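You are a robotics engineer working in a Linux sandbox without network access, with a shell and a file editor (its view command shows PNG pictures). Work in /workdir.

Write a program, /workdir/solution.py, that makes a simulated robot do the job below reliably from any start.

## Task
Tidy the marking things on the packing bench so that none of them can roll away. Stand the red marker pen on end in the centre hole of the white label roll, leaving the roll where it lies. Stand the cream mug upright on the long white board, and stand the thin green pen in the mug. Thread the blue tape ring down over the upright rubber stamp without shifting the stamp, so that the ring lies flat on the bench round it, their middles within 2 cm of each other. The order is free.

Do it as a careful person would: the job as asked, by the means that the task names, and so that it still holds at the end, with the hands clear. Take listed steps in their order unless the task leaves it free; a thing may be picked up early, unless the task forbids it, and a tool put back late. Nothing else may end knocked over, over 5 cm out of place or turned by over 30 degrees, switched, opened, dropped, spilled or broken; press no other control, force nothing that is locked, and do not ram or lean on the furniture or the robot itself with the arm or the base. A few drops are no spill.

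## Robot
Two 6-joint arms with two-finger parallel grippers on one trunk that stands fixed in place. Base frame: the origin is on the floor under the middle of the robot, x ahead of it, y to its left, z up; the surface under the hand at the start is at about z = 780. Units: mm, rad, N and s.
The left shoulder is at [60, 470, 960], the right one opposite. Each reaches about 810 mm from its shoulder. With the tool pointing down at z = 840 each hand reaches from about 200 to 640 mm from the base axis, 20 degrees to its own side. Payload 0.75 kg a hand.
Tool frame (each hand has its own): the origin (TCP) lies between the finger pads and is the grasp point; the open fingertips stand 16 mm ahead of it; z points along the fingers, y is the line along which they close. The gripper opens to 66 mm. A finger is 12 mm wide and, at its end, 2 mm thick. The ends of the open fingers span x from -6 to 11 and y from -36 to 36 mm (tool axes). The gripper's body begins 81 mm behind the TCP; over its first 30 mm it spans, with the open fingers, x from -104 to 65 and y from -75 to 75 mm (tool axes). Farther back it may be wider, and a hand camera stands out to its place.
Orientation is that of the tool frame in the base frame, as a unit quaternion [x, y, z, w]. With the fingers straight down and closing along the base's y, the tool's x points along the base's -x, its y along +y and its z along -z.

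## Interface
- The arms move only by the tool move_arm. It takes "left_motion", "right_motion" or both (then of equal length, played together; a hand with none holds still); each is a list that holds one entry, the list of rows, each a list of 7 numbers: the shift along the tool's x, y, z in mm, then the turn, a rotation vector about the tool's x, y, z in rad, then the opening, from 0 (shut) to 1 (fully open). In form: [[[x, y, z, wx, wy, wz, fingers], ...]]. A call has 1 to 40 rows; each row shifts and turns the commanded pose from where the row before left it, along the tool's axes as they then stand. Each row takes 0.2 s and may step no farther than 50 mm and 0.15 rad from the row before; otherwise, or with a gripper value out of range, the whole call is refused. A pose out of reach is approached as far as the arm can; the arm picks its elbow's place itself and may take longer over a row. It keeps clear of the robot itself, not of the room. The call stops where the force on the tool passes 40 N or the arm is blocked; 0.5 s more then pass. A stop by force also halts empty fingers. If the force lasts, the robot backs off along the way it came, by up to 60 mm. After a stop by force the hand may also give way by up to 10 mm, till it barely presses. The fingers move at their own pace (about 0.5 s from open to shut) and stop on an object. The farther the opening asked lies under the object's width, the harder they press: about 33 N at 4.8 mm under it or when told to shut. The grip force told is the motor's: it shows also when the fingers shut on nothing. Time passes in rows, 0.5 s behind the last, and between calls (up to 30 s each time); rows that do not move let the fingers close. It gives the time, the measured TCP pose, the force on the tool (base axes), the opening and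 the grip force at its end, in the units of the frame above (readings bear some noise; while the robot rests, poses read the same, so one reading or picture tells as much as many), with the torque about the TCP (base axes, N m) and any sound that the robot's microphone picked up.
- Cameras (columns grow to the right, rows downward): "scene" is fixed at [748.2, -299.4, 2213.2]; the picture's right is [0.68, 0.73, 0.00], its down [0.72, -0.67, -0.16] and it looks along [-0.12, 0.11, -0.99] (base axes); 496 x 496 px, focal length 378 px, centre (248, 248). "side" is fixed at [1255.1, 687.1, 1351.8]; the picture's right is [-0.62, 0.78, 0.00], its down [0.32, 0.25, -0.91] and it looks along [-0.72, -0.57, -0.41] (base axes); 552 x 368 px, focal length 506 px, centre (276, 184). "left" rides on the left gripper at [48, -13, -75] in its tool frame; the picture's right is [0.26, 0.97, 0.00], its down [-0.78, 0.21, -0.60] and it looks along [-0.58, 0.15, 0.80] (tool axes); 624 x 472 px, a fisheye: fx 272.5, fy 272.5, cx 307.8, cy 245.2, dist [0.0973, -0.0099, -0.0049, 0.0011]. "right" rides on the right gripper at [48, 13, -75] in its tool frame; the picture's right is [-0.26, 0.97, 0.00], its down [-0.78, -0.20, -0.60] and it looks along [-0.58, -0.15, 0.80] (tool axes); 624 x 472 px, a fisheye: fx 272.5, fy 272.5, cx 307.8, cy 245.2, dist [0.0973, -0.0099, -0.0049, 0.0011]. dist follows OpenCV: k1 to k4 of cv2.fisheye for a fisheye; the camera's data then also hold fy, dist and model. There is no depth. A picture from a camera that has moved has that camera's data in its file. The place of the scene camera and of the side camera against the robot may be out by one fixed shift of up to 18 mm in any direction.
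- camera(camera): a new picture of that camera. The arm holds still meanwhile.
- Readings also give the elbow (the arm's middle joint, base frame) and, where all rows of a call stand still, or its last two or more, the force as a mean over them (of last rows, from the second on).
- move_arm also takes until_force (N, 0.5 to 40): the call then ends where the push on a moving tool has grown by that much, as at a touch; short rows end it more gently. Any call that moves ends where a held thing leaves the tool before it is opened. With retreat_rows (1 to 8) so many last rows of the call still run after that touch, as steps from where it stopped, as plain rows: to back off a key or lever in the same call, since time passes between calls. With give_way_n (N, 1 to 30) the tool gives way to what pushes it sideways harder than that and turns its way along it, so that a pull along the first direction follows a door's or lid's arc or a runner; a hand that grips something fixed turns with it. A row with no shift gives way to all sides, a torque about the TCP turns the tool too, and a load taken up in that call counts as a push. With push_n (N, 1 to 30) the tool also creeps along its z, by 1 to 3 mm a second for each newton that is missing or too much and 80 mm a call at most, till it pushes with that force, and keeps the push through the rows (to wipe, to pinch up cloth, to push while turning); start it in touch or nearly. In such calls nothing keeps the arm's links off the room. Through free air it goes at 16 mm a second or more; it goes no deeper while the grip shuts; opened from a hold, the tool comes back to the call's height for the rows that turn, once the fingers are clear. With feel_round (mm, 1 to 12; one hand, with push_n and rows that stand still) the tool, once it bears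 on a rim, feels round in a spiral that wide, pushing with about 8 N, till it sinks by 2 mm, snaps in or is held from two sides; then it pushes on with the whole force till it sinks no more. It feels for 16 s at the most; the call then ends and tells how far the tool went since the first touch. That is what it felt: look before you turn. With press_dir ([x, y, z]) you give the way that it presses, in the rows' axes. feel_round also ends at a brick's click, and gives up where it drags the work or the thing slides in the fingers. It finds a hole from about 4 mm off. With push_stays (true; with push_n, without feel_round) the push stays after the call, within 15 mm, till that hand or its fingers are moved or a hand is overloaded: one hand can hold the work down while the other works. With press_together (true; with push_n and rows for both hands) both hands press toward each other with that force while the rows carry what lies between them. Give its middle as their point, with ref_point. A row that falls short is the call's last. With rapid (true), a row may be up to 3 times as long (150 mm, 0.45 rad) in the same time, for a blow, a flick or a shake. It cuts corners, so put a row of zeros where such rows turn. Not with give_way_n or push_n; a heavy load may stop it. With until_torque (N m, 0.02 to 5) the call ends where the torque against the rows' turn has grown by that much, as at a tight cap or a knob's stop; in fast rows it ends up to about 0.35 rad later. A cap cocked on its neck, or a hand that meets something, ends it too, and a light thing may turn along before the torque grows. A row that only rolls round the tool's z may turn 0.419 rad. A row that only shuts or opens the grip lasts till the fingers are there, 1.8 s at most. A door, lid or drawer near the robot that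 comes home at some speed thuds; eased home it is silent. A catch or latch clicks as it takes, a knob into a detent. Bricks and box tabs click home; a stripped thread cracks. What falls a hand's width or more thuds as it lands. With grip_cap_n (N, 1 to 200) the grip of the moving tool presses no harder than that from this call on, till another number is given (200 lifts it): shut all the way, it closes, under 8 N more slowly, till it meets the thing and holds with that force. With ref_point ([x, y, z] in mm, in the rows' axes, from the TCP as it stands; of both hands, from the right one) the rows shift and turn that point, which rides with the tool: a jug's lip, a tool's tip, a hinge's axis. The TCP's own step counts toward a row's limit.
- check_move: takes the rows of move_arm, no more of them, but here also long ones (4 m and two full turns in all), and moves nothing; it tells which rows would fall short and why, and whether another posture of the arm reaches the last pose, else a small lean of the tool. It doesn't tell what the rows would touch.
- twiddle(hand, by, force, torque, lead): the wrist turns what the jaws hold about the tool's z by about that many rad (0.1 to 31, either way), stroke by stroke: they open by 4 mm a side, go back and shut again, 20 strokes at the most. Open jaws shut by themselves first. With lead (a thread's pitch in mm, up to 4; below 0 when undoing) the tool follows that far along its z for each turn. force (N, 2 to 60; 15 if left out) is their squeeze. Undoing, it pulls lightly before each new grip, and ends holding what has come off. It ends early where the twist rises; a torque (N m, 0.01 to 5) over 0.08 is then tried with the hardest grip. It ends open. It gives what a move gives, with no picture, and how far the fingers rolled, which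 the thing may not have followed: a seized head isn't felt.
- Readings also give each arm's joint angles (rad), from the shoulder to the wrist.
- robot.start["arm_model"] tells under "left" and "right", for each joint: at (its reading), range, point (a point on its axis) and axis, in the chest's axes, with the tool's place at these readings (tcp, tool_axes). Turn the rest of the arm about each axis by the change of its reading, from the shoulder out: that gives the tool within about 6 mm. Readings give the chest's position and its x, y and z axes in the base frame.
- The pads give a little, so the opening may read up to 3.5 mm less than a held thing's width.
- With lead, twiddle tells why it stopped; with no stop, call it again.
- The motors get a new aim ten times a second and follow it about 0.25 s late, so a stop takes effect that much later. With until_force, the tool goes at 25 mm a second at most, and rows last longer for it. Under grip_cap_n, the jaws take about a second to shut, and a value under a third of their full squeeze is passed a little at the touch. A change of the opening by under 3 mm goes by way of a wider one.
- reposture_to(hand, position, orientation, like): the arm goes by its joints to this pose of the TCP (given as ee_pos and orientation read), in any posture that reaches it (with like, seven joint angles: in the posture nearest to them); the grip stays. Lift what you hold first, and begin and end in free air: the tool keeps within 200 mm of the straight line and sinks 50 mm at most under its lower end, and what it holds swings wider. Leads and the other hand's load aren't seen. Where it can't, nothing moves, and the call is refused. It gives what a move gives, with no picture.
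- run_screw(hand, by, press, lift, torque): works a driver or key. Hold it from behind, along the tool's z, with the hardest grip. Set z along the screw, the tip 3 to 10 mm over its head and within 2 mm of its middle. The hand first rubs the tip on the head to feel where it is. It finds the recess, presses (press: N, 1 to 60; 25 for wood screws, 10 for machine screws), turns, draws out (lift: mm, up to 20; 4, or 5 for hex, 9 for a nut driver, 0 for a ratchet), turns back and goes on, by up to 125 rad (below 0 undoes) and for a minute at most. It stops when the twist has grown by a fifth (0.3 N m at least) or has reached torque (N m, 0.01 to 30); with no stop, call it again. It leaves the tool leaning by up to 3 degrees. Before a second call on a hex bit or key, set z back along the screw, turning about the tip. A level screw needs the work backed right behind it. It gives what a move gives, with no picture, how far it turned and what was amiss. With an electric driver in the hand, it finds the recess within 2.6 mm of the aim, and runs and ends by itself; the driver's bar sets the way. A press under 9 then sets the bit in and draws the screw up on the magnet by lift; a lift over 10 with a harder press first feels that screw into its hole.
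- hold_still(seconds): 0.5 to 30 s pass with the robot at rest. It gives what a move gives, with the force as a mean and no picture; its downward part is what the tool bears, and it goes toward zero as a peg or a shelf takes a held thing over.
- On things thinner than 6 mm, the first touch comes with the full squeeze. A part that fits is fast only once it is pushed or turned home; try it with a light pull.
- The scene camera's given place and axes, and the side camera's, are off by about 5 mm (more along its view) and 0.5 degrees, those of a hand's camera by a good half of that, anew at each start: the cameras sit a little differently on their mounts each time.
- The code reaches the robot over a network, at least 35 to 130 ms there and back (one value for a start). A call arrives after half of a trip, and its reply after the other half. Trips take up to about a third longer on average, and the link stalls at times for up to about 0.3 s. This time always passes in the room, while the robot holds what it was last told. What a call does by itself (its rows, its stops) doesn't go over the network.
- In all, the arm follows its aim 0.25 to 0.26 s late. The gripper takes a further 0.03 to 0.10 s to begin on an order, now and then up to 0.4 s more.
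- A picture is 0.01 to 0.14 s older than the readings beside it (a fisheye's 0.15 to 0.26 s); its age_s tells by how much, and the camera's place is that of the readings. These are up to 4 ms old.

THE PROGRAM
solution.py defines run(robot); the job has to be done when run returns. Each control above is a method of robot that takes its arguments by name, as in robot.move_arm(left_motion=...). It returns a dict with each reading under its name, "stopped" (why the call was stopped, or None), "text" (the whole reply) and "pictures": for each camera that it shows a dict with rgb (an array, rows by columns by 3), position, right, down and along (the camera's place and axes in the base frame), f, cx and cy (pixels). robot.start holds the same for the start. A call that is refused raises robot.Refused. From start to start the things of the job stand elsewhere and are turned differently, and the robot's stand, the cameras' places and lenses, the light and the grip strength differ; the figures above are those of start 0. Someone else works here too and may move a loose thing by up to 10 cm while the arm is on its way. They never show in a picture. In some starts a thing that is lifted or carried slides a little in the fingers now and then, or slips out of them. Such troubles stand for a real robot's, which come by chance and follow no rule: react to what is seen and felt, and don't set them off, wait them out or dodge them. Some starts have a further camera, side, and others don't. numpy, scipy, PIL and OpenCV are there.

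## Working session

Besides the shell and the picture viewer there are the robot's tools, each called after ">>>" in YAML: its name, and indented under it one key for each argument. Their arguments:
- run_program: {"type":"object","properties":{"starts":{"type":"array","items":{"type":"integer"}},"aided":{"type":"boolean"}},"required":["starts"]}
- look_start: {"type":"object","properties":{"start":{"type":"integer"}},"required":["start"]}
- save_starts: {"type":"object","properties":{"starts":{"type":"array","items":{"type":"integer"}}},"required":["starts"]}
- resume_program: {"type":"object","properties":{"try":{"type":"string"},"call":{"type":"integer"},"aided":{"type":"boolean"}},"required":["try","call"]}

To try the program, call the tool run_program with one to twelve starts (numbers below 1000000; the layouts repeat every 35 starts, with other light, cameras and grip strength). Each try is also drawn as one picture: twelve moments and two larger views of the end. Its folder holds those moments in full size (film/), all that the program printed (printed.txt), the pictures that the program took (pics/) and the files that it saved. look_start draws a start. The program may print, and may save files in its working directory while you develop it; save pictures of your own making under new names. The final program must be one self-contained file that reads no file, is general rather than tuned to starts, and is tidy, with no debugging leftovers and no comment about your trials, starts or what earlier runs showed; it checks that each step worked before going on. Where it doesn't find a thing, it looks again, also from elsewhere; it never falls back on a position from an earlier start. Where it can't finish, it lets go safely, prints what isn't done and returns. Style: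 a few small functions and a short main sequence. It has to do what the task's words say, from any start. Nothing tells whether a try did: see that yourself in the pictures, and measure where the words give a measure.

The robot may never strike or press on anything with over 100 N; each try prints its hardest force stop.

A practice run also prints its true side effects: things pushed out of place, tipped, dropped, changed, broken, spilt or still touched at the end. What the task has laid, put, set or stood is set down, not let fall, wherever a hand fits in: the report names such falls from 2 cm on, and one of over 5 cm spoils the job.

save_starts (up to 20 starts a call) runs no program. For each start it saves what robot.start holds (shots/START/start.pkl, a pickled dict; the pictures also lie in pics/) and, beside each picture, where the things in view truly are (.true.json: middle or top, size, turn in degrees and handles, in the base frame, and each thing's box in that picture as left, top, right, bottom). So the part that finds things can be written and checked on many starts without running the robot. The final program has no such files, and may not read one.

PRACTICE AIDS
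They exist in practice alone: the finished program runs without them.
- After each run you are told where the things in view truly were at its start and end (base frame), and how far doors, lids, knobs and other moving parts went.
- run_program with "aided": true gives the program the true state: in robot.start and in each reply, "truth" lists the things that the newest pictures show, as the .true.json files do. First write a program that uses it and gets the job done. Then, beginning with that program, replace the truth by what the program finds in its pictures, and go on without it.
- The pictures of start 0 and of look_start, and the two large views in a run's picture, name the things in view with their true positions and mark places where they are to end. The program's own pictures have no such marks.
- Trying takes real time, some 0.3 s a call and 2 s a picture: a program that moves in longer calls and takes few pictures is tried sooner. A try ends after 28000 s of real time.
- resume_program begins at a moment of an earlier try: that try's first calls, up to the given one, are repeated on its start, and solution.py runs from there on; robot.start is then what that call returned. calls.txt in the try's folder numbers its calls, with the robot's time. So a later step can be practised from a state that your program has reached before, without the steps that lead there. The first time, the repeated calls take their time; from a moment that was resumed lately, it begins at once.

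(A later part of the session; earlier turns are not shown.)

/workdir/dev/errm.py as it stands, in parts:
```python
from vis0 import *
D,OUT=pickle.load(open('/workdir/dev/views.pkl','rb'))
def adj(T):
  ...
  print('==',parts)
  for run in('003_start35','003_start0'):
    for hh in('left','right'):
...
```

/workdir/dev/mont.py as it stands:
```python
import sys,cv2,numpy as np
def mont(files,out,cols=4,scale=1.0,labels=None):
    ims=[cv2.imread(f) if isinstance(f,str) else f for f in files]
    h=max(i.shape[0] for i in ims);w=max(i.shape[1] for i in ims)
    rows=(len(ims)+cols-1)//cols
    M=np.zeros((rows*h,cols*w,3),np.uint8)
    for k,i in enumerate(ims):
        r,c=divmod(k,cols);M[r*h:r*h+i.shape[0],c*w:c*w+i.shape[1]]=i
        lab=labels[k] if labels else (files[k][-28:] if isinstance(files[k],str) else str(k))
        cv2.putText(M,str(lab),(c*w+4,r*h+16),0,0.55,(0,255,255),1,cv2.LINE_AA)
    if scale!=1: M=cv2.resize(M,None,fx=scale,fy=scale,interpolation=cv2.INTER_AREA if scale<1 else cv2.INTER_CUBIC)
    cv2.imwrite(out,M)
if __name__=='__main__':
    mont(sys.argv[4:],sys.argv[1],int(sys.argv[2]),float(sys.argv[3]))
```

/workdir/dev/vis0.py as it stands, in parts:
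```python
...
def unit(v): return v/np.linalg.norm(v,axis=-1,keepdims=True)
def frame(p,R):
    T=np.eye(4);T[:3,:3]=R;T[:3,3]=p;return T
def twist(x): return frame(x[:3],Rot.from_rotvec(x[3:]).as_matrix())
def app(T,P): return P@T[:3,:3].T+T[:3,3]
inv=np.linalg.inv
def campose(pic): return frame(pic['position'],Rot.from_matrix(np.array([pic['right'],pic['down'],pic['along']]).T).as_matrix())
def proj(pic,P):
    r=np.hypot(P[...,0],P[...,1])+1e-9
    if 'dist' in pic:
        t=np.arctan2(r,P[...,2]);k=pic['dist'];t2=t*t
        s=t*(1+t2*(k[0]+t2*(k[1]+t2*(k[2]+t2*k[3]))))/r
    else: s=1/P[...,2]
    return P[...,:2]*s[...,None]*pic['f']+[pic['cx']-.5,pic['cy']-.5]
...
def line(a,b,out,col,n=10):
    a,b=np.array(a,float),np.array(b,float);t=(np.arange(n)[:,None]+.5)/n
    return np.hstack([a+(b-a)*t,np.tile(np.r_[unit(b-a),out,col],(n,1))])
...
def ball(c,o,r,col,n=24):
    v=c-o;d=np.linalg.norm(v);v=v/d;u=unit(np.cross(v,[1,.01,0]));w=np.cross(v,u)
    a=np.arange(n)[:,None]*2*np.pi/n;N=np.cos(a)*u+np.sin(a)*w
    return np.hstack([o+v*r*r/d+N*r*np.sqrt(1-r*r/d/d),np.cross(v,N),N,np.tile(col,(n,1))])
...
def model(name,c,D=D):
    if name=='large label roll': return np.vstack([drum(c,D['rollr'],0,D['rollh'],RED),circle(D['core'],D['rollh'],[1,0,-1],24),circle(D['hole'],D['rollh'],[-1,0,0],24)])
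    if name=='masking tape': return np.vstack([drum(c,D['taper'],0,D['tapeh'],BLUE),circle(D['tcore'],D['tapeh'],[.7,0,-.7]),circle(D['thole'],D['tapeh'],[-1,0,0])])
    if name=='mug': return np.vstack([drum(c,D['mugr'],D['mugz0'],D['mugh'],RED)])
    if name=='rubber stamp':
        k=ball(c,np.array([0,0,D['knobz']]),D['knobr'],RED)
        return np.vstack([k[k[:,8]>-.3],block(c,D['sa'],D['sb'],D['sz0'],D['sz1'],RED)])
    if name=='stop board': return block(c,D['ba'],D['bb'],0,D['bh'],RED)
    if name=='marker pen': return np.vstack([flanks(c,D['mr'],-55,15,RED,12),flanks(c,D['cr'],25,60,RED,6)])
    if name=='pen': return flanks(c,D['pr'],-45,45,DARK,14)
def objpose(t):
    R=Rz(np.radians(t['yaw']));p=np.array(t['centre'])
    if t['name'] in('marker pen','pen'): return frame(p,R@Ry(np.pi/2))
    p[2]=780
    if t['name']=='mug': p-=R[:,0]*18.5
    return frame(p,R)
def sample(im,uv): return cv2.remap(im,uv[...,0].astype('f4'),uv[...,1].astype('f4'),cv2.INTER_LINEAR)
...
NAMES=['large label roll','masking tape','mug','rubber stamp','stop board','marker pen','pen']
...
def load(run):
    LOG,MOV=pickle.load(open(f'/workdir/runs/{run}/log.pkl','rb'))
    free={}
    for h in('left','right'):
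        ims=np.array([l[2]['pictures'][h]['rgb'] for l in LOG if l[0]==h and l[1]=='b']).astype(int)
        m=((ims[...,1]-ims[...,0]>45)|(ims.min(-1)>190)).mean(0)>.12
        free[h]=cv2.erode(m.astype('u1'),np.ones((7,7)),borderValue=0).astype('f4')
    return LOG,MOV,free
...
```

View /workdir/view/fing.png

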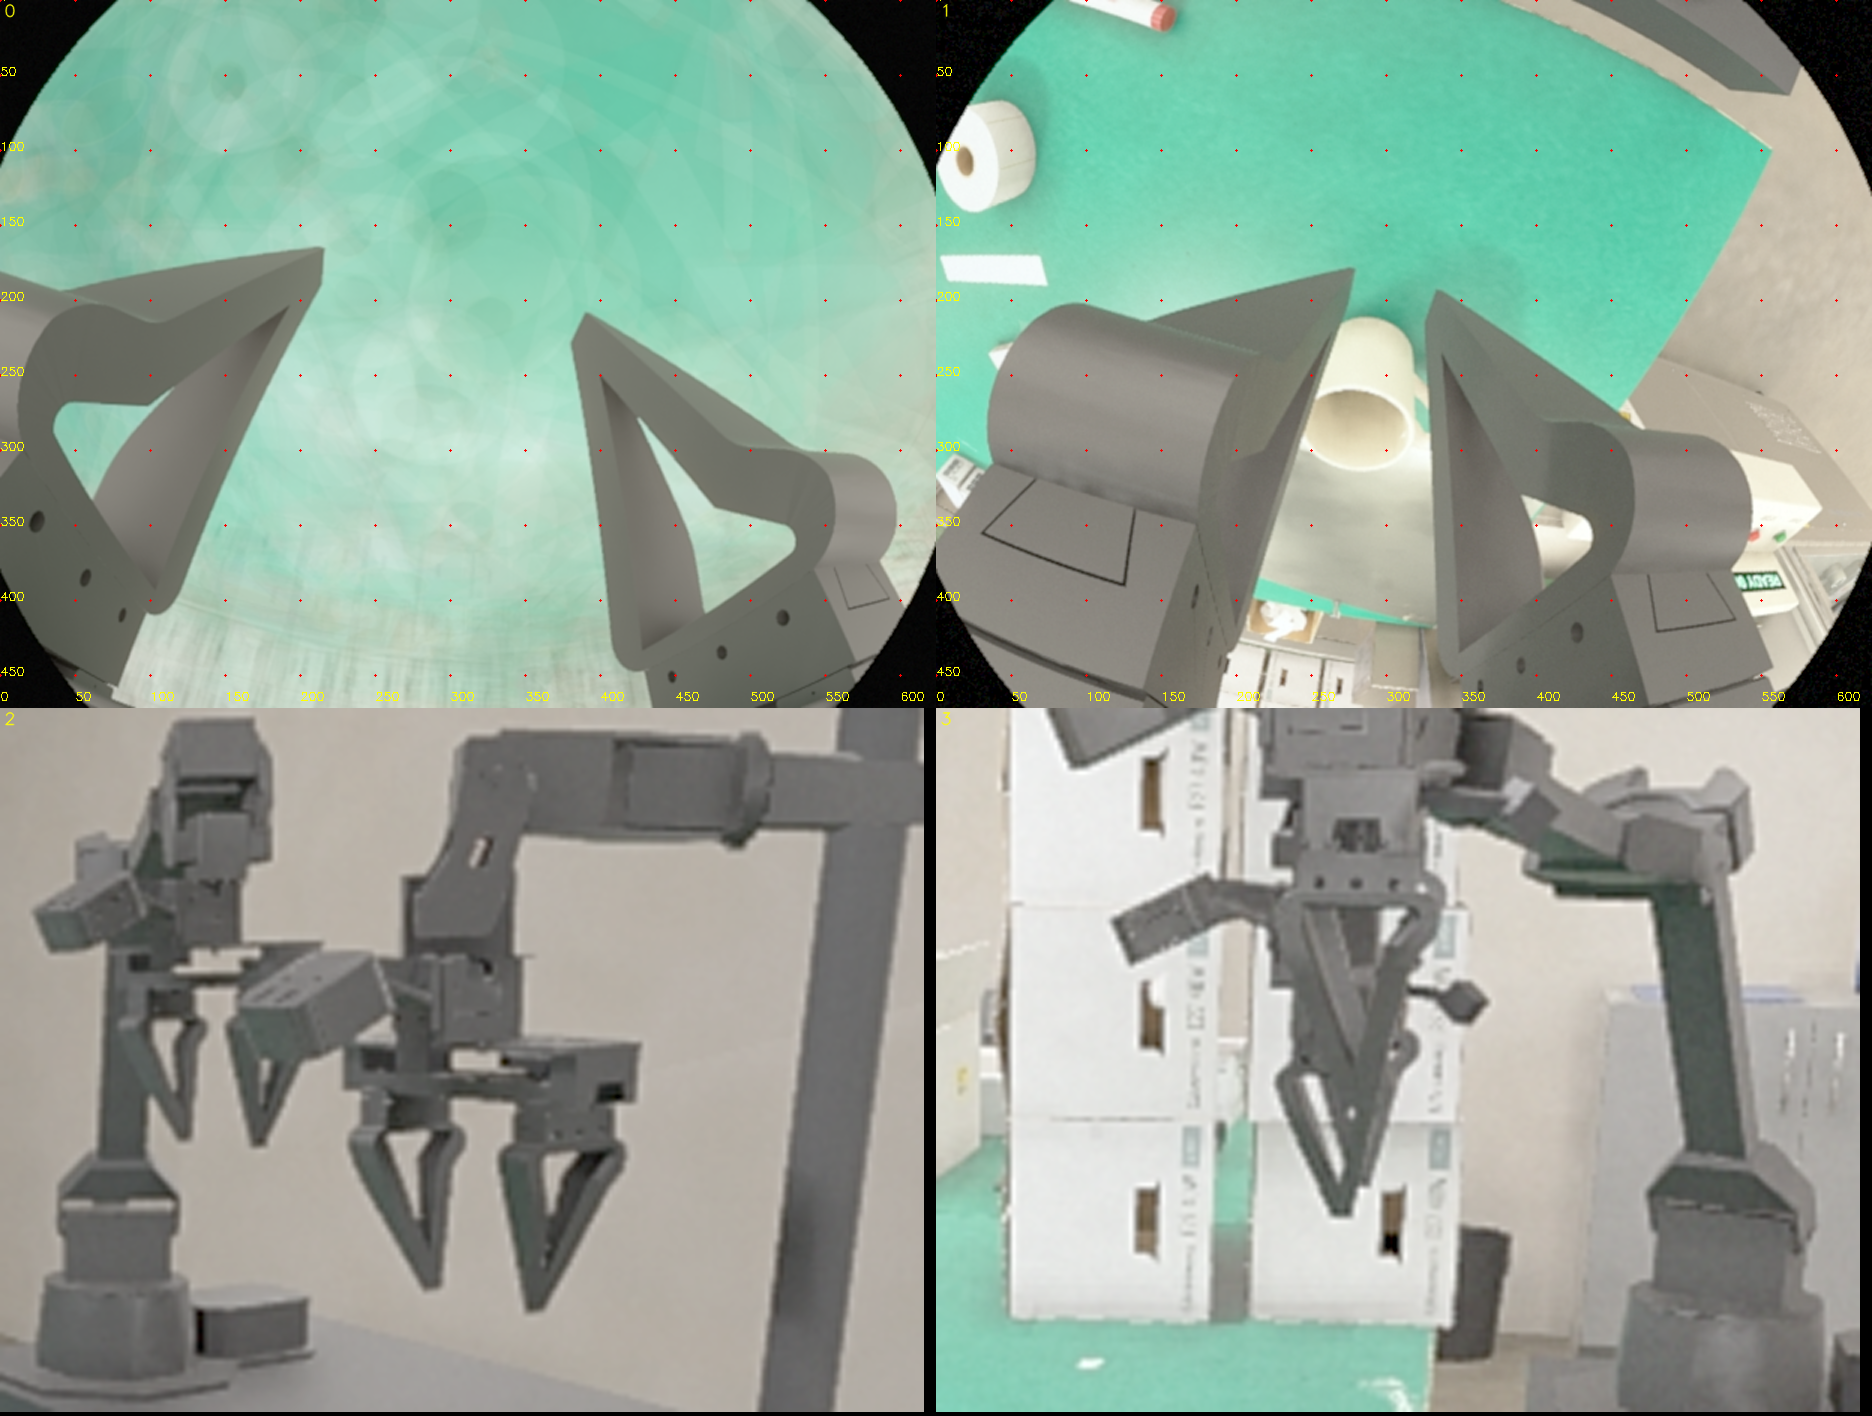

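```bash
cd /workdir/dev && cat > fing2.py <<'E'
from vis0 import *
LOG,MOV,free=load('003_start0')
for h in('left','right'):
    Ms=[inv(frame(l[3][h+'_ee_pos'],Rot.from_quat(l[3][h+'_orientation']).as_matrix()))@campose(l[2]['pictures'][h]) for l in LOG if l[0]==h]
    print(np.round(np.mean(Ms,0),4),np.std(Ms,0)[:3,3],np.std(Ms,0)[:3,:3].max())
l=[l for l in LOG if l[0]=='left'];pic=l[0][2]['pictures']['left']
M=np.mean([inv(frame(x[3]['left_ee_pos'],Rot.from_quat(x[3]['left_orientation']).as_matrix()))@campose(x[2]['pictures']['left']) for x in l],0)@twist(np.array([2.3,1.8,-.5,0,-.002,-.001]))
O={'tip+':[(-1,66,324,248),(1,66,585,313),(-1,20,419,269),(1,20,501,290)],
'tip-':[(-1,66,322,283),(1,66,571,343),(1,20,490,318)],
'base-':[(-1,66,178,600),(1,66,613,650),(1,20,503,645)],
'neck':[(-1,66,157,322),(1,66,750,445),(1,20,612,420)],
'bumpin':[(1,66,815,570),(1,20,676,572),(-1,20,261,524)],
'bumpout':[(1,66,882,560),(1,20,799,570),(-1,20,62,463)],
'bumptopin':[(1,66,825,470),(1,20,690,445),(-1,66,50,325)],
'bumptopout':[(1,66,880,472),(1,20,802,455),(-1,20,85,340)],
'apex':[(-1,66,289,305),(1,66,600,373),(1,20,507,353)],
'winb':[(-1,66,155,587),(1,66,643,647),(1,20,525,650)],
'kink':[(-1,66,148,405),(1,66,716,507),(1,20,586,495)],
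}
for k,o in O.items():
    f=lambda p:np.concatenate([proj(pic,app(inv(M),np.array([p[0],s*(p[1]+w/2),p[2]])))-(np.array([u,v])+.5)/1.5+.5 for s,w,u,v in o])
    r=least_squares(f,[0,0,-20.]);print(k,r.x,abs(r.fun).max().round(1))
# plinth
import glob
for s in(0,):
    p=LOG[-1][2]['pictures']['side'];q=LOG[-2][2]['pictures']['scene']
    for a,b in(((179,129),(87,247)),):
        r=least_squares(lambda x:np.r_[proj(p,app(inv(campose(p)),x))-a,proj(q,app(inv(campose(q)),x))-b],[100,-500,800.]);print(r.x,r.fun)
E
python3 fing2.py
```

```text
[[  0.26  -0.78  -0.58  47.31]
 [  0.97   0.21   0.15 -12.42]
 [  0.    -0.6    0.8  -73.65]
 [  0.     0.     0.     1.  ]] [0.67 0.72 0.45] 0.002029921748638455
[[ -0.26  -0.78  -0.58  48.07]
 [  0.97  -0.21  -0.15  13.09]
 [ -0.    -0.6    0.8  -75.43]
 [  0.     0.     0.     1.  ]] [0.37 0.46 0.49] 0.002173894337377823
tip+ [ 7.3   0.09 14.68] 0.8
tip- [-1.51 -0.19 14.29] 1.8
base- [-26.82   6.79 -53.93] 3.3
neck [ 21.01   3.8  -42.95] 3.8
bumpin [ 18.48   7.66 -60.29] 1.8
bumpout [ 19.44  24.9  -60.79] 1.8
bumptopin [ 25.95   7.82 -51.69] 4.3
bumptopout [ 24.3   28.82 -49.72] 9.1
apex [ 0.62  2.34 -2.  ] 0.5
winb [-18.38   7.54 -56.22] 0.9
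kink [  9.36   6.3  -44.5 ] 1.5
[ 175.24 -582.7   822.6 ] [-0.  0. -0. -0.]
```

```bash
cd /workdir/dev && cat > shape.py <<'E'
from vis0 import *
from mont import mont
D,OUT=pickle.load(open('views.pkl','rb'))
LOG,MOV,free=load('003_start35')
L=[l for l in LOG if l[1]=='b'];V=[o for o in OUT if o[0]=='003_start35']
objs={t['name']:objpose(t) for t in MOV[0][3]['truth'] if t['name'] in NAMES}
def rect(i,nm,z0,z1,w,s=5):
    pic=L[i][2]['pictures'][L[i][0]];T=inv(V[i][4]@twist(V[i][5]))@objs[nm];c=inv(T)[:3,3]
    u=unit(np.cross([0,0,1],c));Z,U=np.meshgrid(np.arange(z0,z1,1/s),np.arange(-w,w,1/s))
    im=sample(pic['rgb'],proj(pic,app(T,Z[...,None]*np.array([0,0,1])+U[...,None]*u)))[...,::-1].copy()
    for z in range(z0,z1,10): cv2.line(im,((z-z0)*s,0),((z-z0)*s,15),(0,0,0));cv2.putText(im,str(z),((z-z0)*s-10,im.shape[0]-4),0,.4,(0,0,0))
    return im
ims=[rect(i,'marker pen',-80,80,18) for i in(14,15,16,6)]+[rect(i,'pen',-80,80,18) for i in(35,36,37,5)]
mont(ims,'../view/a.png',2)
def crop(i,nm,z,r=130):
    pic=L[i][2]['pictures'][L[i][0]];T=inv(V[i][4]@twist(V[i][5]))@objs[nm];uv=proj(pic,app(T,np.array([0,0,z])))
    return cv2.resize(cv2.getRectSubPix(pic['rgb'],(r,r),tuple(uv))[...,::-1],(400,400),interpolation=cv2.INTER_CUBIC)
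b=np.hstack([crop(36,'rubber stamp',35),crop(31,'rubber stamp',35,160),crop(17,'mug',50,220),crop(20,'mug',50,140)])
cv2.imwrite('../view/a.png',np.vstack([cv2.imread('../view/a.png'),b]))
E
python3 shape.py
```

```text
(no output)
```

View /workdir/view/a.png

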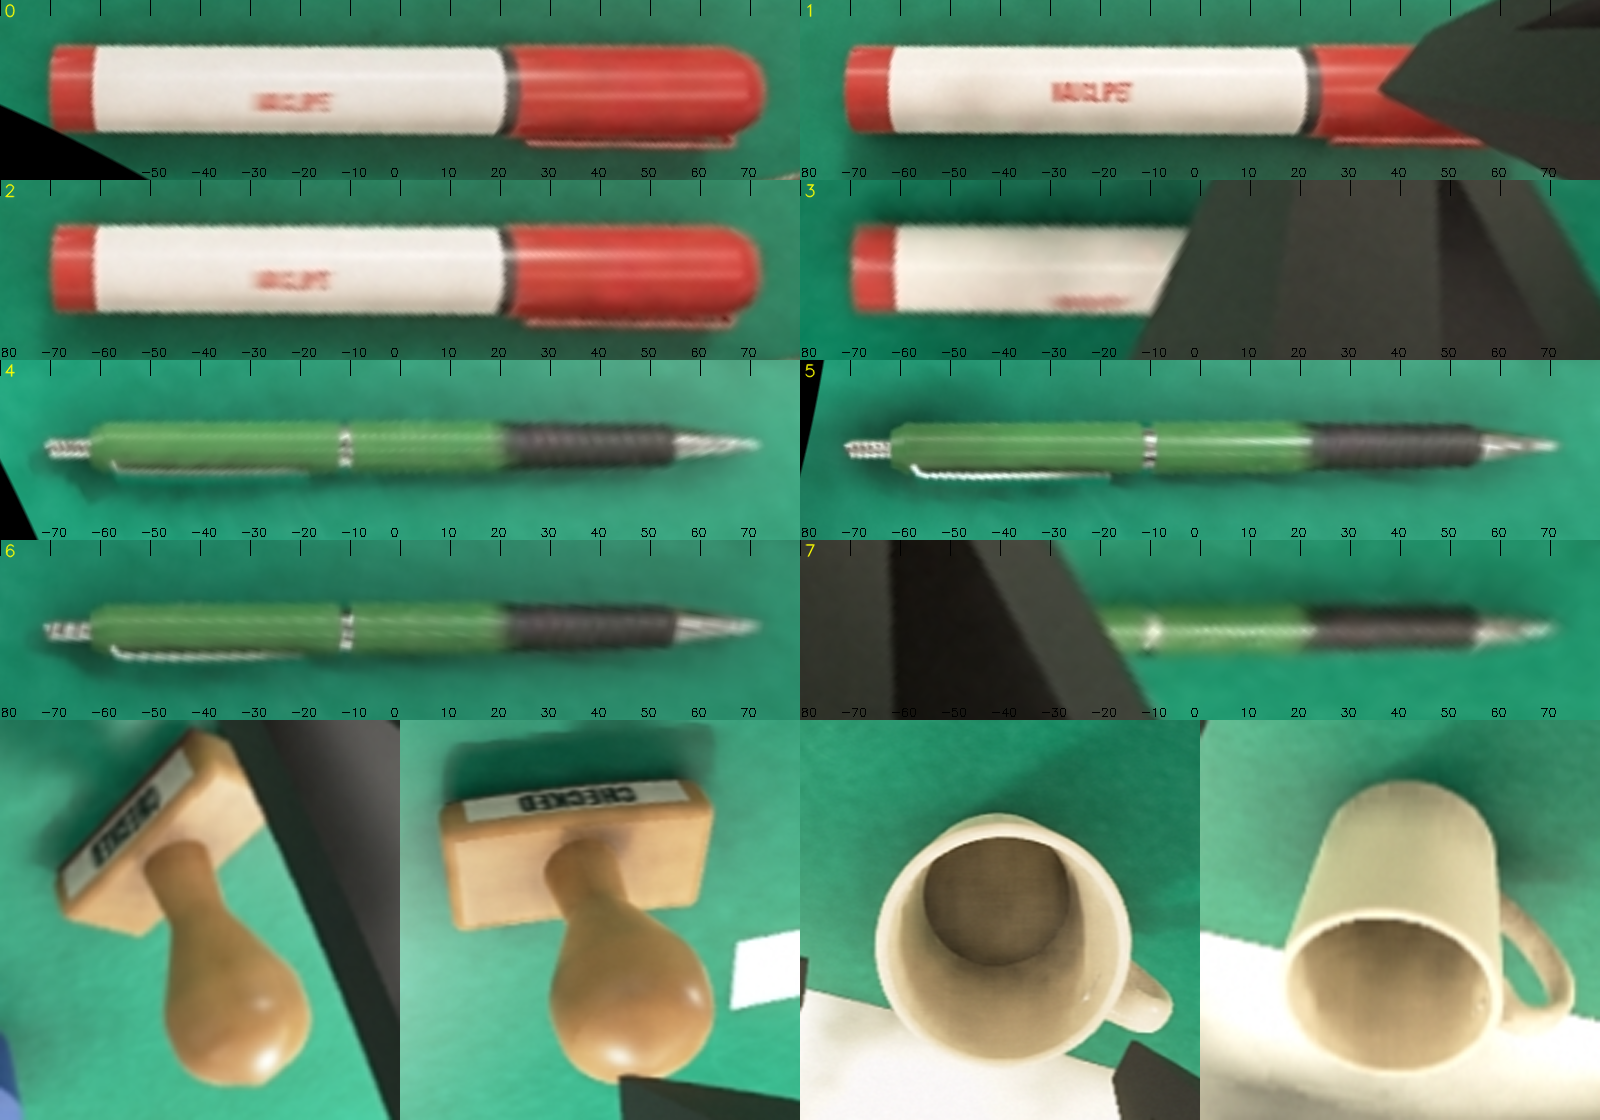

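```bash
mkdir -p /workdir/src && cd /workdir/src && cat > a_geom.py <<'E'
"""Tidy the packing bench: mug on the board, pen in the mug, tape round the stamp, marker in the roll.

The things are found by fitting their outlines to the pictures. One Kalman filter holds their poses
together with the errors of the arms and cameras, so that every look also calibrates the robot.
Poses are 4 x 4 matrices; lengths are in mm and angles in rad.
"""
from collections import namedtuple

import cv2
import numpy as np
from numpy.linalg import inv, norm
from scipy.spatial.transform import Rotation

BENCH_Z = 780.0
X, Y, Z = np.eye(3)


class Trouble(Exception):
    """A step did not work out."""


# ---------------------------------------------------------------- geometry

def unit(v):
    return v / (norm(v, axis=-1, keepdims=True) + 1e-12)


def dot(a, b):
    return np.sum(a * b, axis=-1)


def ramp(value, zero, one):
    return np.clip((value - zero) / (one - zero), 0, 1)


def frame(position=(0, 0, 0), axes=np.eye(3)):
    """A pose, or a stack of poses, from positions and rotation matrices."""
    position = np.asarray(position, float)
    pose = np.zeros(np.broadcast_shapes(position.shape[:-1], axes.shape[:-2]) + (4, 4))
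    pose[..., :3, :3], pose[..., :3, 3], pose[..., 3, 3] = axes, position, 1
    return pose


def turn(axis, angle):
    vectors = np.asarray(angle, float)[..., None] * axis
    return frame(axes=Rotation.from_rotvec(vectors.reshape(-1, 3)).as_matrix().reshape(vectors.shape + (3,)))


def twist(step):
    return frame(step[:3], Rotation.from_rotvec(step[3:6]).as_matrix())


def step_between(a, b):
    """The shift and rotation vector that lead from pose a to pose b, in the axes of a."""
    change = inv(a) @ b
    return np.r_[change[:3, 3], Rotation.from_matrix(change[:3, :3]).as_rotvec()]


def apply(pose, points):
    return np.atleast_2d(points) @ np.swapaxes(pose[..., :3, :3], -1, -2) + pose[..., None, :3, 3]


def raised(pose, height):
    return frame(np.multiply.outer(height, Z)) @ pose


def around(count):
    return np.arange(count) * 2 * np.pi / count


def circle(radius, z, count):
    return np.c_[radius * np.cos(around(count)), radius * np.sin(around(count)), np.full(count, z)]


def grid(*values):
    return np.stack(np.meshgrid(*values, indexing="ij"), -1).reshape(-1, len(values)).astype(float)


# ---------------------------------------------------------------- the arm's build

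UPPER_ARM, FOREARM, WRIST_TO_TCP, ELBOW_OFFSET = 305.85, 300.0, 199.8, 0.1958
JOINT_LOW = np.array([-3.054, -1.815, 0.035, -3.054, -1.833, -3.054])
JOINT_HIGH = np.array([3.054, 1.222, 3.107, 3.054, 2.199, 3.054])
FULL_OPENING = 66.0
FINGERS_DOWN = turn(Y, np.pi)
# Cross-sections of a finger from tip to root: z, then the span in x and in y (counted from its pad).
FINGER = np.array([[15, -1.5, 7.5, 0, 2.5], [-43, -23, 21, 4, 23], [-53, -27, 27, 6, 27],
                   [-61, -24, 20, 7, 27], [-81, -24, 20, 7, 27]], float)


def forward(shoulder, q):
    """The tool's pose at the joint angles q, and how far each joint lifts the TCP per rad."""
    base, upper, fore, roll, pitch, spin = turn(np.array([Z, Y, Y, Z, Y, Z]), q + [0, ELBOW_OFFSET, q[1], 0, 0, 0])
    elbow = shoulder + (base @ upper)[:3, 2] * UPPER_ARM
    wrist = frame(elbow) @ base @ fore @ frame(Z * FOREARM) @ roll
    tool = wrist @ pitch @ spin @ frame(Z * WRIST_TO_TCP)
    axes = [Z, base[:3, 1], base[:3, 1], wrist[:3, 2], wrist[:3, 1], tool[:3, 2]]
    pivots = [shoulder, shoulder, elbow] + 3 * [wrist[:3, 3]]
    return tool, np.cross(axes, tool[:3, 3] - pivots)[:, 2]


def inverse(shoulder, pose):
    """The joint angles for a pose or a stack of poses, elbow up; NaN where it is out of reach."""
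    wrist = pose[..., :3, 3] - pose[..., :3, 2] * WRIST_TO_TCP - shoulder
    span = norm(wrist, axis=-1)
    span = np.where((span > 100) & (span < UPPER_ARM + FOREARM), span, np.nan)
    swing, slope = np.arctan2(wrist[..., 1], wrist[..., 0]), np.arccos(wrist[..., 2] / span)
    upper = slope - np.arccos((UPPER_ARM ** 2 + span ** 2 - FOREARM ** 2) / (2 * UPPER_ARM * span)) - ELBOW_OFFSET
    fore = slope + np.arccos((FOREARM ** 2 + span ** 2 - UPPER_ARM ** 2) / (2 * FOREARM * span))
    rest = turn(Y, -np.nan_to_num(fore)) @ turn(Z, -swing) @ pose
    return np.stack([swing, upper, fore - upper, np.arctan2(rest[..., 1, 2], rest[..., 0, 2]),
                     np.arccos(np.clip(rest[..., 2, 2], -1, 1)), np.arctan2(rest[..., 2, 1], -rest[..., 2, 0])], -1)


def finger_corners(sections, width, side):
    return np.array([[(x, side * (y + width / 2), z) for x in (x0, x1) for y in (y0, y1)]
                     for z, x0, x1, y0, y1 in sections])


E
cat > b_shapes.py <<'E'
# ---------------------------------------------------------------- the things' shapes

# Colour weights that give a higher value inside an edge than outside it.
LIGHT, RED, BLUE, BROWN, DULL, DARK = np.array(
    [[1, -0.2, 0], [0.8, -0.8, 0], [0, -1, 1], [0.8, 0, -0.8], [0.4, -0.3, -0.8], [-0.5, -0.5, 0]])


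def edge(points, tangents, outward, colour):
    """Rows of edge points: position, tangent, outward direction and colour weights."""
    return np.hstack(np.broadcast_arrays(points, tangents, outward, colour))


def ring(radius, z, colour, count=48):
    spokes = circle(1, 0, count)
    return edge(circle(radius, z, count), np.cross(Z, spokes), spokes, colour)


def rim(eye, radius, z, up, colour, count=48):
    """The part of a cylinder's upper (up = 1) or lower (up = -1) edge that lies on its outline."""
    rows = ring(radius, z, colour, count)
    on_outline = (dot(rows[:, 6:9], eye - rows[:, :3]) > 0) != (up * (eye[2] - z) > 0)
    rows[:, 8] = up
    return rows[on_outline]


def band(eye, radius, z, up, colour):
    """The visible part of a change of colour round a rod."""
    rows = ring(radius, z, colour, 20)
    facing = dot(rows[:, 6:9], unit(eye - rows[:, :3])) > 0.3
    rows[:, 6:9] = up * Z
    return rows[facing]


def flanks(eye, line, radius, colour):
    """Both sides of a round bar that follows a line of points."""
    tangents = unit(np.gradient(line, axis=0))
    to_eye = eye - line - tangents * dot(eye - line, tangents)[:, None]
    lean = np.minimum(radius / (norm(to_eye, axis=1, keepdims=True) + 1e-9), 1)
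    sides = [unit(to_eye) * lean + side * np.cross(tangents, unit(to_eye)) * np.sqrt(1 - lean ** 2) for side in (1, -1)]
    return np.vstack([edge(line + radius * out, tangents, out, colour)[lean[:, 0] < 0.8] for out in sides])


def shaft(eye, radius, low, high, colour):
    return flanks(eye, np.linspace(low * Z, high * Z, 2 + int(high - low) // 5), radius, colour)


def dome(eye, radius, z, colour):
    """The outline of the upper part of a ball."""
    towards, lean = unit(eye - z * Z), radius / norm(eye - z * Z)
    across = unit(np.cross(towards, Z + 1e-3 * X))
    spokes = circle(1, 0, 32) @ [across, np.cross(towards, across), towards]
    normals = spokes * np.sqrt(max(1 - lean ** 2, 0)) + towards * lean
    return edge(z * Z + radius * normals, np.cross(towards, spokes), normals, colour)[normals[:, 2] > -0.3]


def block(eye, half_x, half_y, low, high, colour):
    """The level edges of a box that lie on its outline."""
    rows = []
    for out, depth, length in ((X, half_x, half_y), (-X, half_x, half_y), (Y, half_y, half_x), (-Y, half_y, half_x)):
        tangent, (z, up) = np.cross(Z, out), (low, -Z) if out @ eye > depth else (high, Z)
        line = np.linspace(-0.85, 0.85, int(2 * length ** 0.5))[:, None] * length * tangent
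        rows.append(edge(out * depth + z * Z + line, tangent, out + up, colour))
    return np.vstack(rows)


def drum(eye, radius, low, high, colour):
    return np.vstack([rim(eye, radius, low, -1, colour), rim(eye, radius, high, 1, colour),
                      shaft(eye, radius, low + 4, high - 4, colour)])


def tube(inner, outer, low, high):
    """A solid round the z axis, as the function that gives the signed distance of points from it."""
    def distance(p):
        radius = np.hypot(p[..., 0], p[..., 1])
        across = np.maximum(radius - outer, inner - radius) if inner else radius - outer
        return beyond(across, np.maximum(low - p[..., 2], p[..., 2] - high))
    return distance


def box(low, high):
    return lambda p: beyond(*(np.maximum(low[i] - p[..., i], p[..., i] - high[i]) for i in range(3)))


def beyond(*gaps):
    return np.sqrt(sum(np.maximum(gap, 0) ** 2 for gap in gaps)) + np.minimum(np.maximum.reduce(gaps), 0)


def halo(radius, low, high):
    """Points just outside the outline of a standing cylinder that is seen from its +x side."""
    points = circle(radius, high, 12)
    points[points[:, 0] > 1, 2] = low
    return points


# outline: eye position -> edge rows. solids: for clearance and for what hides what.
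# colours: (colour, points on the thing) for the search. border: points that show the bench, with x towards the eye.
# rest: how it lies on the bench. turns: in how many headings it is sought.
Shape = namedtuple("Shape", "outline solids colours border rest turns")
HANDLE = np.array([[39 + 33 * np.cos(a), 0, 54 + 29 * np.sin(a)] for a in np.linspace(-1.2, 1.2, 9)])
SHAPES = {
    "tape": Shape(
        lambda eye: [drum(eye, 56, 0, 25, BLUE), ring(41.1, 25, BROWN), ring(37.8, 25, DARK, 24)],
        [tube(38, 56, 0, 25)], [("blue", circle(49, 25, 16))], halo(66, 0, 25), frame(), 24),
    "roll": Shape(
        lambda eye: [drum(eye, 43.1, 0, 42.3, LIGHT), ring(14.4, 42.3, BROWN, 24), ring(12.2, 42.3, DARK, 24)],
        [tube(12.4, 43, 0, 42)], [("pale", circle(31, 42, 12)), ("shade", [[0, 0, 42]])],
        halo(53, 0, 42), frame(), 1),
    "stamp": Shape(
        lambda eye: [dome(eye, 16, 61.3, LIGHT), block(eye, 30.9, 15.2, 4.3, 16, LIGHT)],
        [box((-31, -16, 0), (31, 16, 18)), tube(0, 10, 18, 48), tube(0, 16, 48, 77)],
        [("wood", [[0, 0, 62], [0, 0, 35]]), ("wood", grid([-23, 0, 23], [-7, 7], [15]))],
        np.r_[halo(42, 0, 62), grid([0], [-36, 36], [62])], frame(), 12),
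    "marker": Shape(
        lambda eye: [shaft(eye, 8.6, -55, 17, LIGHT), shaft(eye, 8.9, 26, 60, RED), shaft(eye, 8.5, -66, -60, RED),
                     rim(eye, 8.2, -67.5, -1, RED, 20), rim(eye, 6, 67.5, 1, RED, 10),
                     band(eye, 8.6, -58.7, 1, RED), band(eye, 8.6, 19.7, -1, DARK)],
        [tube(0, 9, -67.5, 67.5)],
        [("red", grid([0], [0], [45, 32, 58])), ("pale", grid([0], [0], [-48, -35, -20, -5, 10]))],
        np.r_[grid([0], [-17, 17], [-55, -25, 5, 35, 60]), grid([0], [0], [-82, 82])],
        frame(8.8 * Z) @ turn(Y, np.pi / 2), 72),
    "mug": Shape(
        lambda eye: [drum(eye, 39, 4, 94, LIGHT), ring(35, 94, DARK, 24), flanks(eye, HANDLE, 5.5, LIGHT)],
        [tube(35, 39, 0, 95), tube(0, 39, 0, 7), box((39, -6, 20), (77, 6, 88))],
        [("cream", circle(36, 94, 12)), ("cream", HANDLE[2:]), ("thing", np.r_[circle(22, 94, 6), circle(22, 15, 6)])],
        halo(50, 0, 95), frame(), 1),
    "board": Shape(
        lambda eye: [block(eye, 70.8, 185.3, 0, 15.5, LIGHT)],
        [box((-71, -186, 0), (71, 186, 16))], [("pale", grid([0, -55, 55], [0, -170, -85, 85, 170], [16]))],
        np.r_[grid([-92, 92], np.linspace(-170, 170, 7), [8]), grid([-50, 0, 50], [-208, 208], [8])], frame(), 48),
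    "pen": Shape(
        lambda eye: [shaft(eye, 5, -56, 52, DULL), rim(eye, 4, -61.5, -1, DULL, 10),
                     band(eye, 5, 20.7, -1, DARK), band(eye, 4.5, 54, 1, DARK)],
        [tube(0, 5.5, -71, 71)],
        [("dull", grid([0], [0], [0, -52, -38, -24, 14, 30, 46])), ("olive", grid([0], [0], [-52, -38, -24, 0, 12])),
         ("shade", grid([0], [0], [28, 38, 48]))],
        np.r_[grid([0], [-14, 14], [-55, -30, -5, 20, 45]), grid([0], [0], [-84, 84])],
        frame(5 * Z) @ turn(Y, np.pi / 2), 72),
}


def distance_to(name, pose, points):
    local = apply(inv(pose), points)
    return np.minimum.reduce([solid(local) for solid in SHAPES[name].solids])


E
cat > c_view.py <<'E'
# ---------------------------------------------------------------- seeing

def sample(image, pixels):
    """The image's values at pixel positions in an array of any shape; zero outside the image."""
    flat = pixels.reshape(-1, 2).astype(np.float32)
    rows = np.resize(flat, (len(flat) // 1024 + 1, 1024, 2))
    values = cv2.remap(image, rows, None, cv2.INTER_LINEAR).reshape((-1,) + image.shape[2:])
    return values[:len(flat)].reshape(pixels.shape[:-1] + image.shape[2:])


def colour_maps(rgb):
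    """How well each pixel fits each colour, judged against the green of the bench around it."""
    r, g, b = np.moveaxis(cv2.GaussianBlur(rgb, (0, 0), 0.6), 2, 0)
    top = np.maximum.reduce([r, g, b]) + 20
    teal = ((g + b) / 2 - r) / top
    green = ((teal > 0.15) & (b < g + 5) & (b > 0.55 * g)).astype(np.float32) + 1e-4
    usual_teal, usual_g, usual_b = (cv2.blur(v * green, (41, 41)) / cv2.blur(green, (41, 41)) for v in (teal, g, b))
    light = np.average(g, weights=green)
    blue, red = ramp((b - g) / top, 0.06, 0.18), ramp((r - g) / top, 0.25, 0.4)
    bench = ramp(teal / np.maximum(usual_teal, 0.15), 0.4, 0.75) * (1 - blue)
    warm = ramp((r - g) / top, 0.05, 0.11) * ramp((r - b) / top, 0.18, 0.28)
    plain = (1 - bench) * (1 - blue) * (1 - red)
    dull = ramp(b / (usual_b + 1), 0.9, 0.7) * ramp(teal / np.maximum(usual_teal, 0.15), 0.85, 0.55) * (1 - warm)
    maps = dict(bench=bench, thing=plain, blue=blue, red=red, wood=warm * (1 - red), dull=dull,
                pale=plain * (1 - warm) * ramp(r / light, 0.65, 0.9), cream=plain * ramp(r / light, 0.5, 0.8),
                shade=(1 - bench) * ramp(b / light, 0.8, 0.55), olive=dull * ramp((g - np.maximum(r, b)) / top, 0.08, 0.2))
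    return {name: value.astype(np.float32) for name, value in maps.items()}


class View:
    """One picture, with the camera's pose as it was read and the part that the fingers leave free."""

    def __init__(self, camera, picture):
        self.camera, self.picture = camera, picture
        self.rgb = picture["rgb"].astype(np.float32)
        self.colours = colour_maps(self.rgb)
        axes = np.array([picture["right"], picture["down"], picture["along"]]).T
        self.read_pose = frame(picture["position"], Rotation.from_matrix(axes).as_matrix())
        self.free = np.ones(self.rgb.shape[:2], np.float32)

    def project(self, points):
        """The pixels of points given in the camera's frame."""
        picture, radius = self.picture, np.hypot(points[..., 0], points[..., 1]) + 1e-9
        angle = np.minimum(np.arctan2(radius, points[..., 2]), 1.5)
        if picture.get("model") == "fisheye":
            spread = angle * np.polyval([*picture["dist"][::-1], 1], angle ** 2)
        else:
            spread = np.tan(angle)
        focal = [picture["f"], picture.get("fy", picture["f"])]
        return points[..., :2] * (spread / radius)[..., None] * focal + [picture["cx"] - 0.5, picture["cy"] - 0.5]

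    def hide_fingers(self, tool, width):
        """Mask the fingers, given the tool's pose in the camera's frame, and the fisheye's dark corners."""
        rows, columns = np.indices(self.free.shape)
        lens_edge = self.project(np.array([np.tan(1.08), 0, 1]))[0] - self.picture["cx"]
        self.free[np.hypot(columns - self.picture["cx"], rows - self.picture["cy"]) > lens_edge] = 0
        sections = np.vstack([np.linspace(a, b, 5) for a, b in zip(FINGER, FINGER[1:])])
        for side in (1, -1):
            pixels = self.project(apply(tool, finger_corners(sections, width, side))).astype(np.int32)
            for pair in zip(pixels, pixels[1:]):
                cv2.fillConvexPoly(self.free, cv2.convexHull(np.vstack(pair)), 0)
        self.free = cv2.erode(self.free, np.ones((9, 9)))

    def agreement(self, colour, points):
        pixels = self.project(points)
        free = sample(self.free, pixels)
        return np.mean(free * sample(self.colours[colour], pixels) + (1 - free) * 0.4, axis=-1)

    def likeness(self, name, poses):
        """How well the colours fit the thing at each of these poses in the camera's frame, from 0 to 1."""
        shape, eyes = SHAPES[name], inv(poses)[..., :3, 3]
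        facing = poses if name == "board" else poses @ turn(Z, np.arctan2(eyes[..., 1], eyes[..., 0]))
        inside = [self.agreement(colour, apply(poses, points)) for colour, points in shape.colours]
        return np.prod(0.1 + 0.9 * np.array(inside), axis=0) * self.agreement("bench", apply(facing, shape.border))

    def search(self, name, camera):
        """The few poses on the bench at which the colours fit the thing best."""
        shape, to_camera = SHAPES[name], inv(camera)
        colour, key = shape.colours[0][0], apply(shape.rest, shape.colours[0][1])[0]
        pitch = 12 if name == "board" else 4
        spots = grid(np.arange(170, 1000, pitch), np.arange(-700, 750, pitch), [BENCH_Z + key[2]])
        spots = spots[unit(camera[:3, 3] - spots)[:, 2] > 0.3]
        spots = spots[self.agreement(colour, apply(to_camera, spots)[:, None]) > 0.5]
        if not len(spots):
            return []
        poses = np.array([frame(spots) @ heading @ frame(-key) for heading in turn(Z, around(shape.turns))])
        scores = np.array([self.likeness(name, to_camera @ row @ shape.rest) for row in poses])
        found = []
        while len(found) < 5 and scores.max() > 0.02:
            best = poses[np.unravel_index(scores.argmax(), scores.shape)]
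            scores[norm(poses[..., :3, 3] - best[:3, 3], axis=-1) < 20] = 0
            nearby = frame(grid([-3, 0, 3], [-3, 0, 3], [0]))[:, None] @ best @ turn(Z, around(72)) @ shape.rest
            fits = self.likeness(name, to_camera @ nearby.reshape(-1, 4, 4))
            found.append((fits.max(), nearby.reshape(-1, 4, 4)[fits.argmax()]))
        return [pose for score, pose in sorted(found, key=lambda entry: -entry[0])[:3] if score > 0.15]

    def match(self, pose, rows, reach):
        """Seek each edge point along its normal: offsets in pixels, their slopes by a twist, and which were found."""
        points = rows[:, :3]
        pixels = self.project(apply(pose, points))
        slopes = np.stack([self.project(apply(pose, points + 0.01 * axis)) - pixels for axis in (X, Y, Z)], -1) * 100
        normals = unit(dot(slopes, rows[:, None, 3:6]))[:, ::-1] * [1, -1]
        normals *= np.sign(dot(normals, dot(slopes, rows[:, None, 6:9])))[:, None]
        steps = np.arange(-reach - 1.5, reach + 1.6, 0.5)
        line = pixels[:, None] + normals[:, None] * steps[:, None]
        values, steps = dot(sample(self.rgb, line), rows[:, None, 9:]), steps[2:-2]
        free = sample(self.free, line) > 0.99
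        drops = (values[:, :-4] - values[:, 4:]) * (free[:, :-4] & free[:, 4:])
        before, here, after = drops[:, :-2], drops[:, 1:-1], drops[:, 2:]
        peaks = np.where((here >= before) & (here > after), here, 0)
        best = np.arange(len(rows)), np.argmax(peaks * np.exp(-0.5 * (steps[1:-1] / reach) ** 2), axis=1)
        fine = (after - before)[best] / (2 * np.abs(2 * here - before - after)[best] + 1e-6)
        pull = np.einsum("ij,ijk->ik", normals, slopes)
        return steps[1:-1][best[1]] + 0.5 * np.clip(fine, -1, 1), np.c_[pull, np.cross(points, pull)], peaks[best] > 12


E
cat > d_map.py <<'E'
# ---------------------------------------------------------------- knowing where everything is

# Expected errors of an arm: camera mount, joint zeros, sag, joint play, shoulder place, and a rest that drifts as it moves.
MOUNT, ZEROS, SAG, PLAY, STAND, DRIFT = (slice(*span) for span in ((0, 6), (6, 12), (12, 18), (18, 24), (24, 27), (27, 33)))
ARM_ERRORS = np.r_[[2.5] * 3, [0.005] * 3, 0.02, 0.015, 0.02, 0.05, 0.04, 0.04, [3e-5] * 6,
                   0.003, 0.001, 0.002, 0.006, 0.003, 0.006, [1.5] * 3, [0.9] * 3, [0.005] * 3]
SCENE_ERRORS = np.r_[12, 12, 15, [0.01] * 3]
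Fit = namedtuple("Fit", "pose information quality")


class Map:
    """A Kalman filter over the things' poses and the errors of the arms and the cameras."""

    def __init__(self, arms):
        errors = {"scene": SCENE_ERRORS, **{hand: ARM_ERRORS for hand in arms}, **{name: np.ones(6) for name in SHAPES}}
        ends = np.cumsum([len(block) for block in errors.values()])
        self.index = {name: np.arange(end - len(errors[name]), end) for name, end in zip(errors, ends)}
        self.state = np.zeros(ends[-1])
        self.covariance = np.diag(np.concatenate(list(errors.values())) ** 2)
        self.arms, self.anchors, self.holder = arms, {}, {}

    def correction(self, hand, q, state=None):
        """The true tool pose in the frame of the tool as it is read at the joint angles q."""
        arm, errors = self.arms[hand], (self.state if state is None else state)[self.index[hand]]
        read, lifts = forward(arm.shoulder, q)
        true, _ = forward(arm.shoulder + errors[STAND], q + errors[ZEROS] + errors[SAG] * lifts + errors[PLAY] * arm.play)
        return inv(read) @ true @ twist(errors[DRIFT])

    def tool(self, hand, state=None):
        return self.arms[hand].pose @ self.correction(hand, self.arms[hand].q, state)

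    def camera(self, view, state=None):
        mount = twist((self.state if state is None else state)[self.index[view.camera][MOUNT]])
        if view.camera not in self.arms:
            return view.read_pose @ mount
        return self.tool(view.camera, state) @ self.arms[view.camera].mount @ mount

    def pose(self, name, state=None):
        pose = self.anchors[name] @ twist((self.state if state is None else state)[self.index[name]])
        return self.tool(self.holder[name], state) @ pose if name in self.holder else pose

    def resting(self, *but):
        """The poses of the known things that no hand holds."""
        return {name: self.pose(name) for name in self.anchors if name not in self.holder and name not in but}

    def loosen(self, index, keep, covariance):
        """Keep only a share of what is known of some states."""
        self.state[index] *= keep
        self.covariance[index] *= keep
        self.covariance[:, index] *= keep
        self.covariance[np.ix_(index, index)] += (1 - keep ** 2) * covariance

    def assume(self, name, pose, errors, hand=None):
        """Start afresh with a thing at this pose, with errors along and about the base's axes."""
        self.holder.pop(name, None)
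        self.anchors[name] = inv(self.tool(hand)) @ pose if hand else pose
        if hand:
            self.holder[name] = hand
        axes = np.kron(np.eye(2), pose[:3, :3])
        self.loosen(self.index[name], 0, axes.T @ np.diag(np.square(errors)) @ axes)

    def forget(self, name):
        self.anchors.pop(name, None)
        self.holder.pop(name, None)

    def expect(self, view, name, state):
        """The thing's pose in the camera's frame, its slopes by the state, and its covariance."""
        def seen(state):
            return inv(self.camera(view, state)) @ self.pose(name, state)
        pose, slopes = seen(state), np.zeros((6, len(state)))
        for i in np.r_[self.index[view.camera], self.index[name]]:
            slopes[:, i] = step_between(pose, seen(state + 1e-7 * (np.arange(len(state)) == i))) * 1e7
        model_error = np.r_[[0.2 + 0.0015 * norm(pose[:3, 3])] * 3, [0.01] * 3]
        return pose, slopes, slopes @ self.covariance @ slopes.T + np.diag(model_error ** 2)

    def visible_edges(self, view, name, pose):
        """The thing's edge rows that are in the picture and not hidden, and their share of all."""
        camera, rows = self.camera(view), np.vstack(SHAPES[name].outline(inv(pose)[:3, 3]))
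        points = apply(pose, rows[:, :3])
        lengths = np.linspace(3, np.minimum(norm(points, axis=1), 250), 80).T
        rays = points[:, None] - unit(points)[:, None] * lengths[..., None]
        visible = sample(view.free, view.project(points)) > 0.99
        for other in self.anchors:
            other_pose, margin = (pose, -1) if other == name else (inv(camera) @ self.pose(other), 1)
            visible &= distance_to(other, other_pose, rays).min(axis=1) > margin
        return rows[visible], visible.mean()

    def fit(self, view, name, start=None):
        """Fit the thing's outline to the picture's edges, near where it is expected."""
        expected, _, covariance = self.expect(view, name, self.state)
        pose, prior, bloom = expected if start is None else start, inv(covariance), 0.0
        scale = view.picture["f"] / norm(pose[:3, 3])
        for reach in np.maximum(min(7 * scale, 16) * np.array([1, 1, 0.6, 0.4, 0.25, 0, 0]), 2.5):
            rows, share = self.visible_edges(view, name, pose)
            if share < 0.2:
                return None
            offsets, slopes, found = view.match(pose, rows, reach)
            slopes = np.c_[slopes, np.sign(rows[:, 9:].sum(axis=1).round(3))]
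            weights = found * min(scale, 1) * (5 / reach) ** 2 / (1 + ((offsets - bloom * slopes[:, 6]) * 4 / reach) ** 2) ** 2
            information = slopes.T @ (weights[:, None] * slopes) + np.diag([0] * 6 + [8.0])
            pull = slopes.T @ (weights * offsets) + np.r_[prior @ step_between(pose, expected), 0]
            step = np.linalg.solve(information + np.pad(prior, (0, 1)), pull)
            pose, bloom = pose @ twist(step), step[6]
        information = information[:6, :6] - np.outer(information[6, :6], information[6, :6]) / information[6, 6]
        measured = pose @ twist(np.linalg.solve(information + 1e-3 * prior, prior @ step_between(expected, pose)))
        return Fit(pose, information, np.mean(found & (np.abs(offsets - slopes @ step) < 0.9 + 0.2 * scale)))

E
sed -i '/measured = pose @ twist/d' d_map.py; echo
```

```text
(no output)
```

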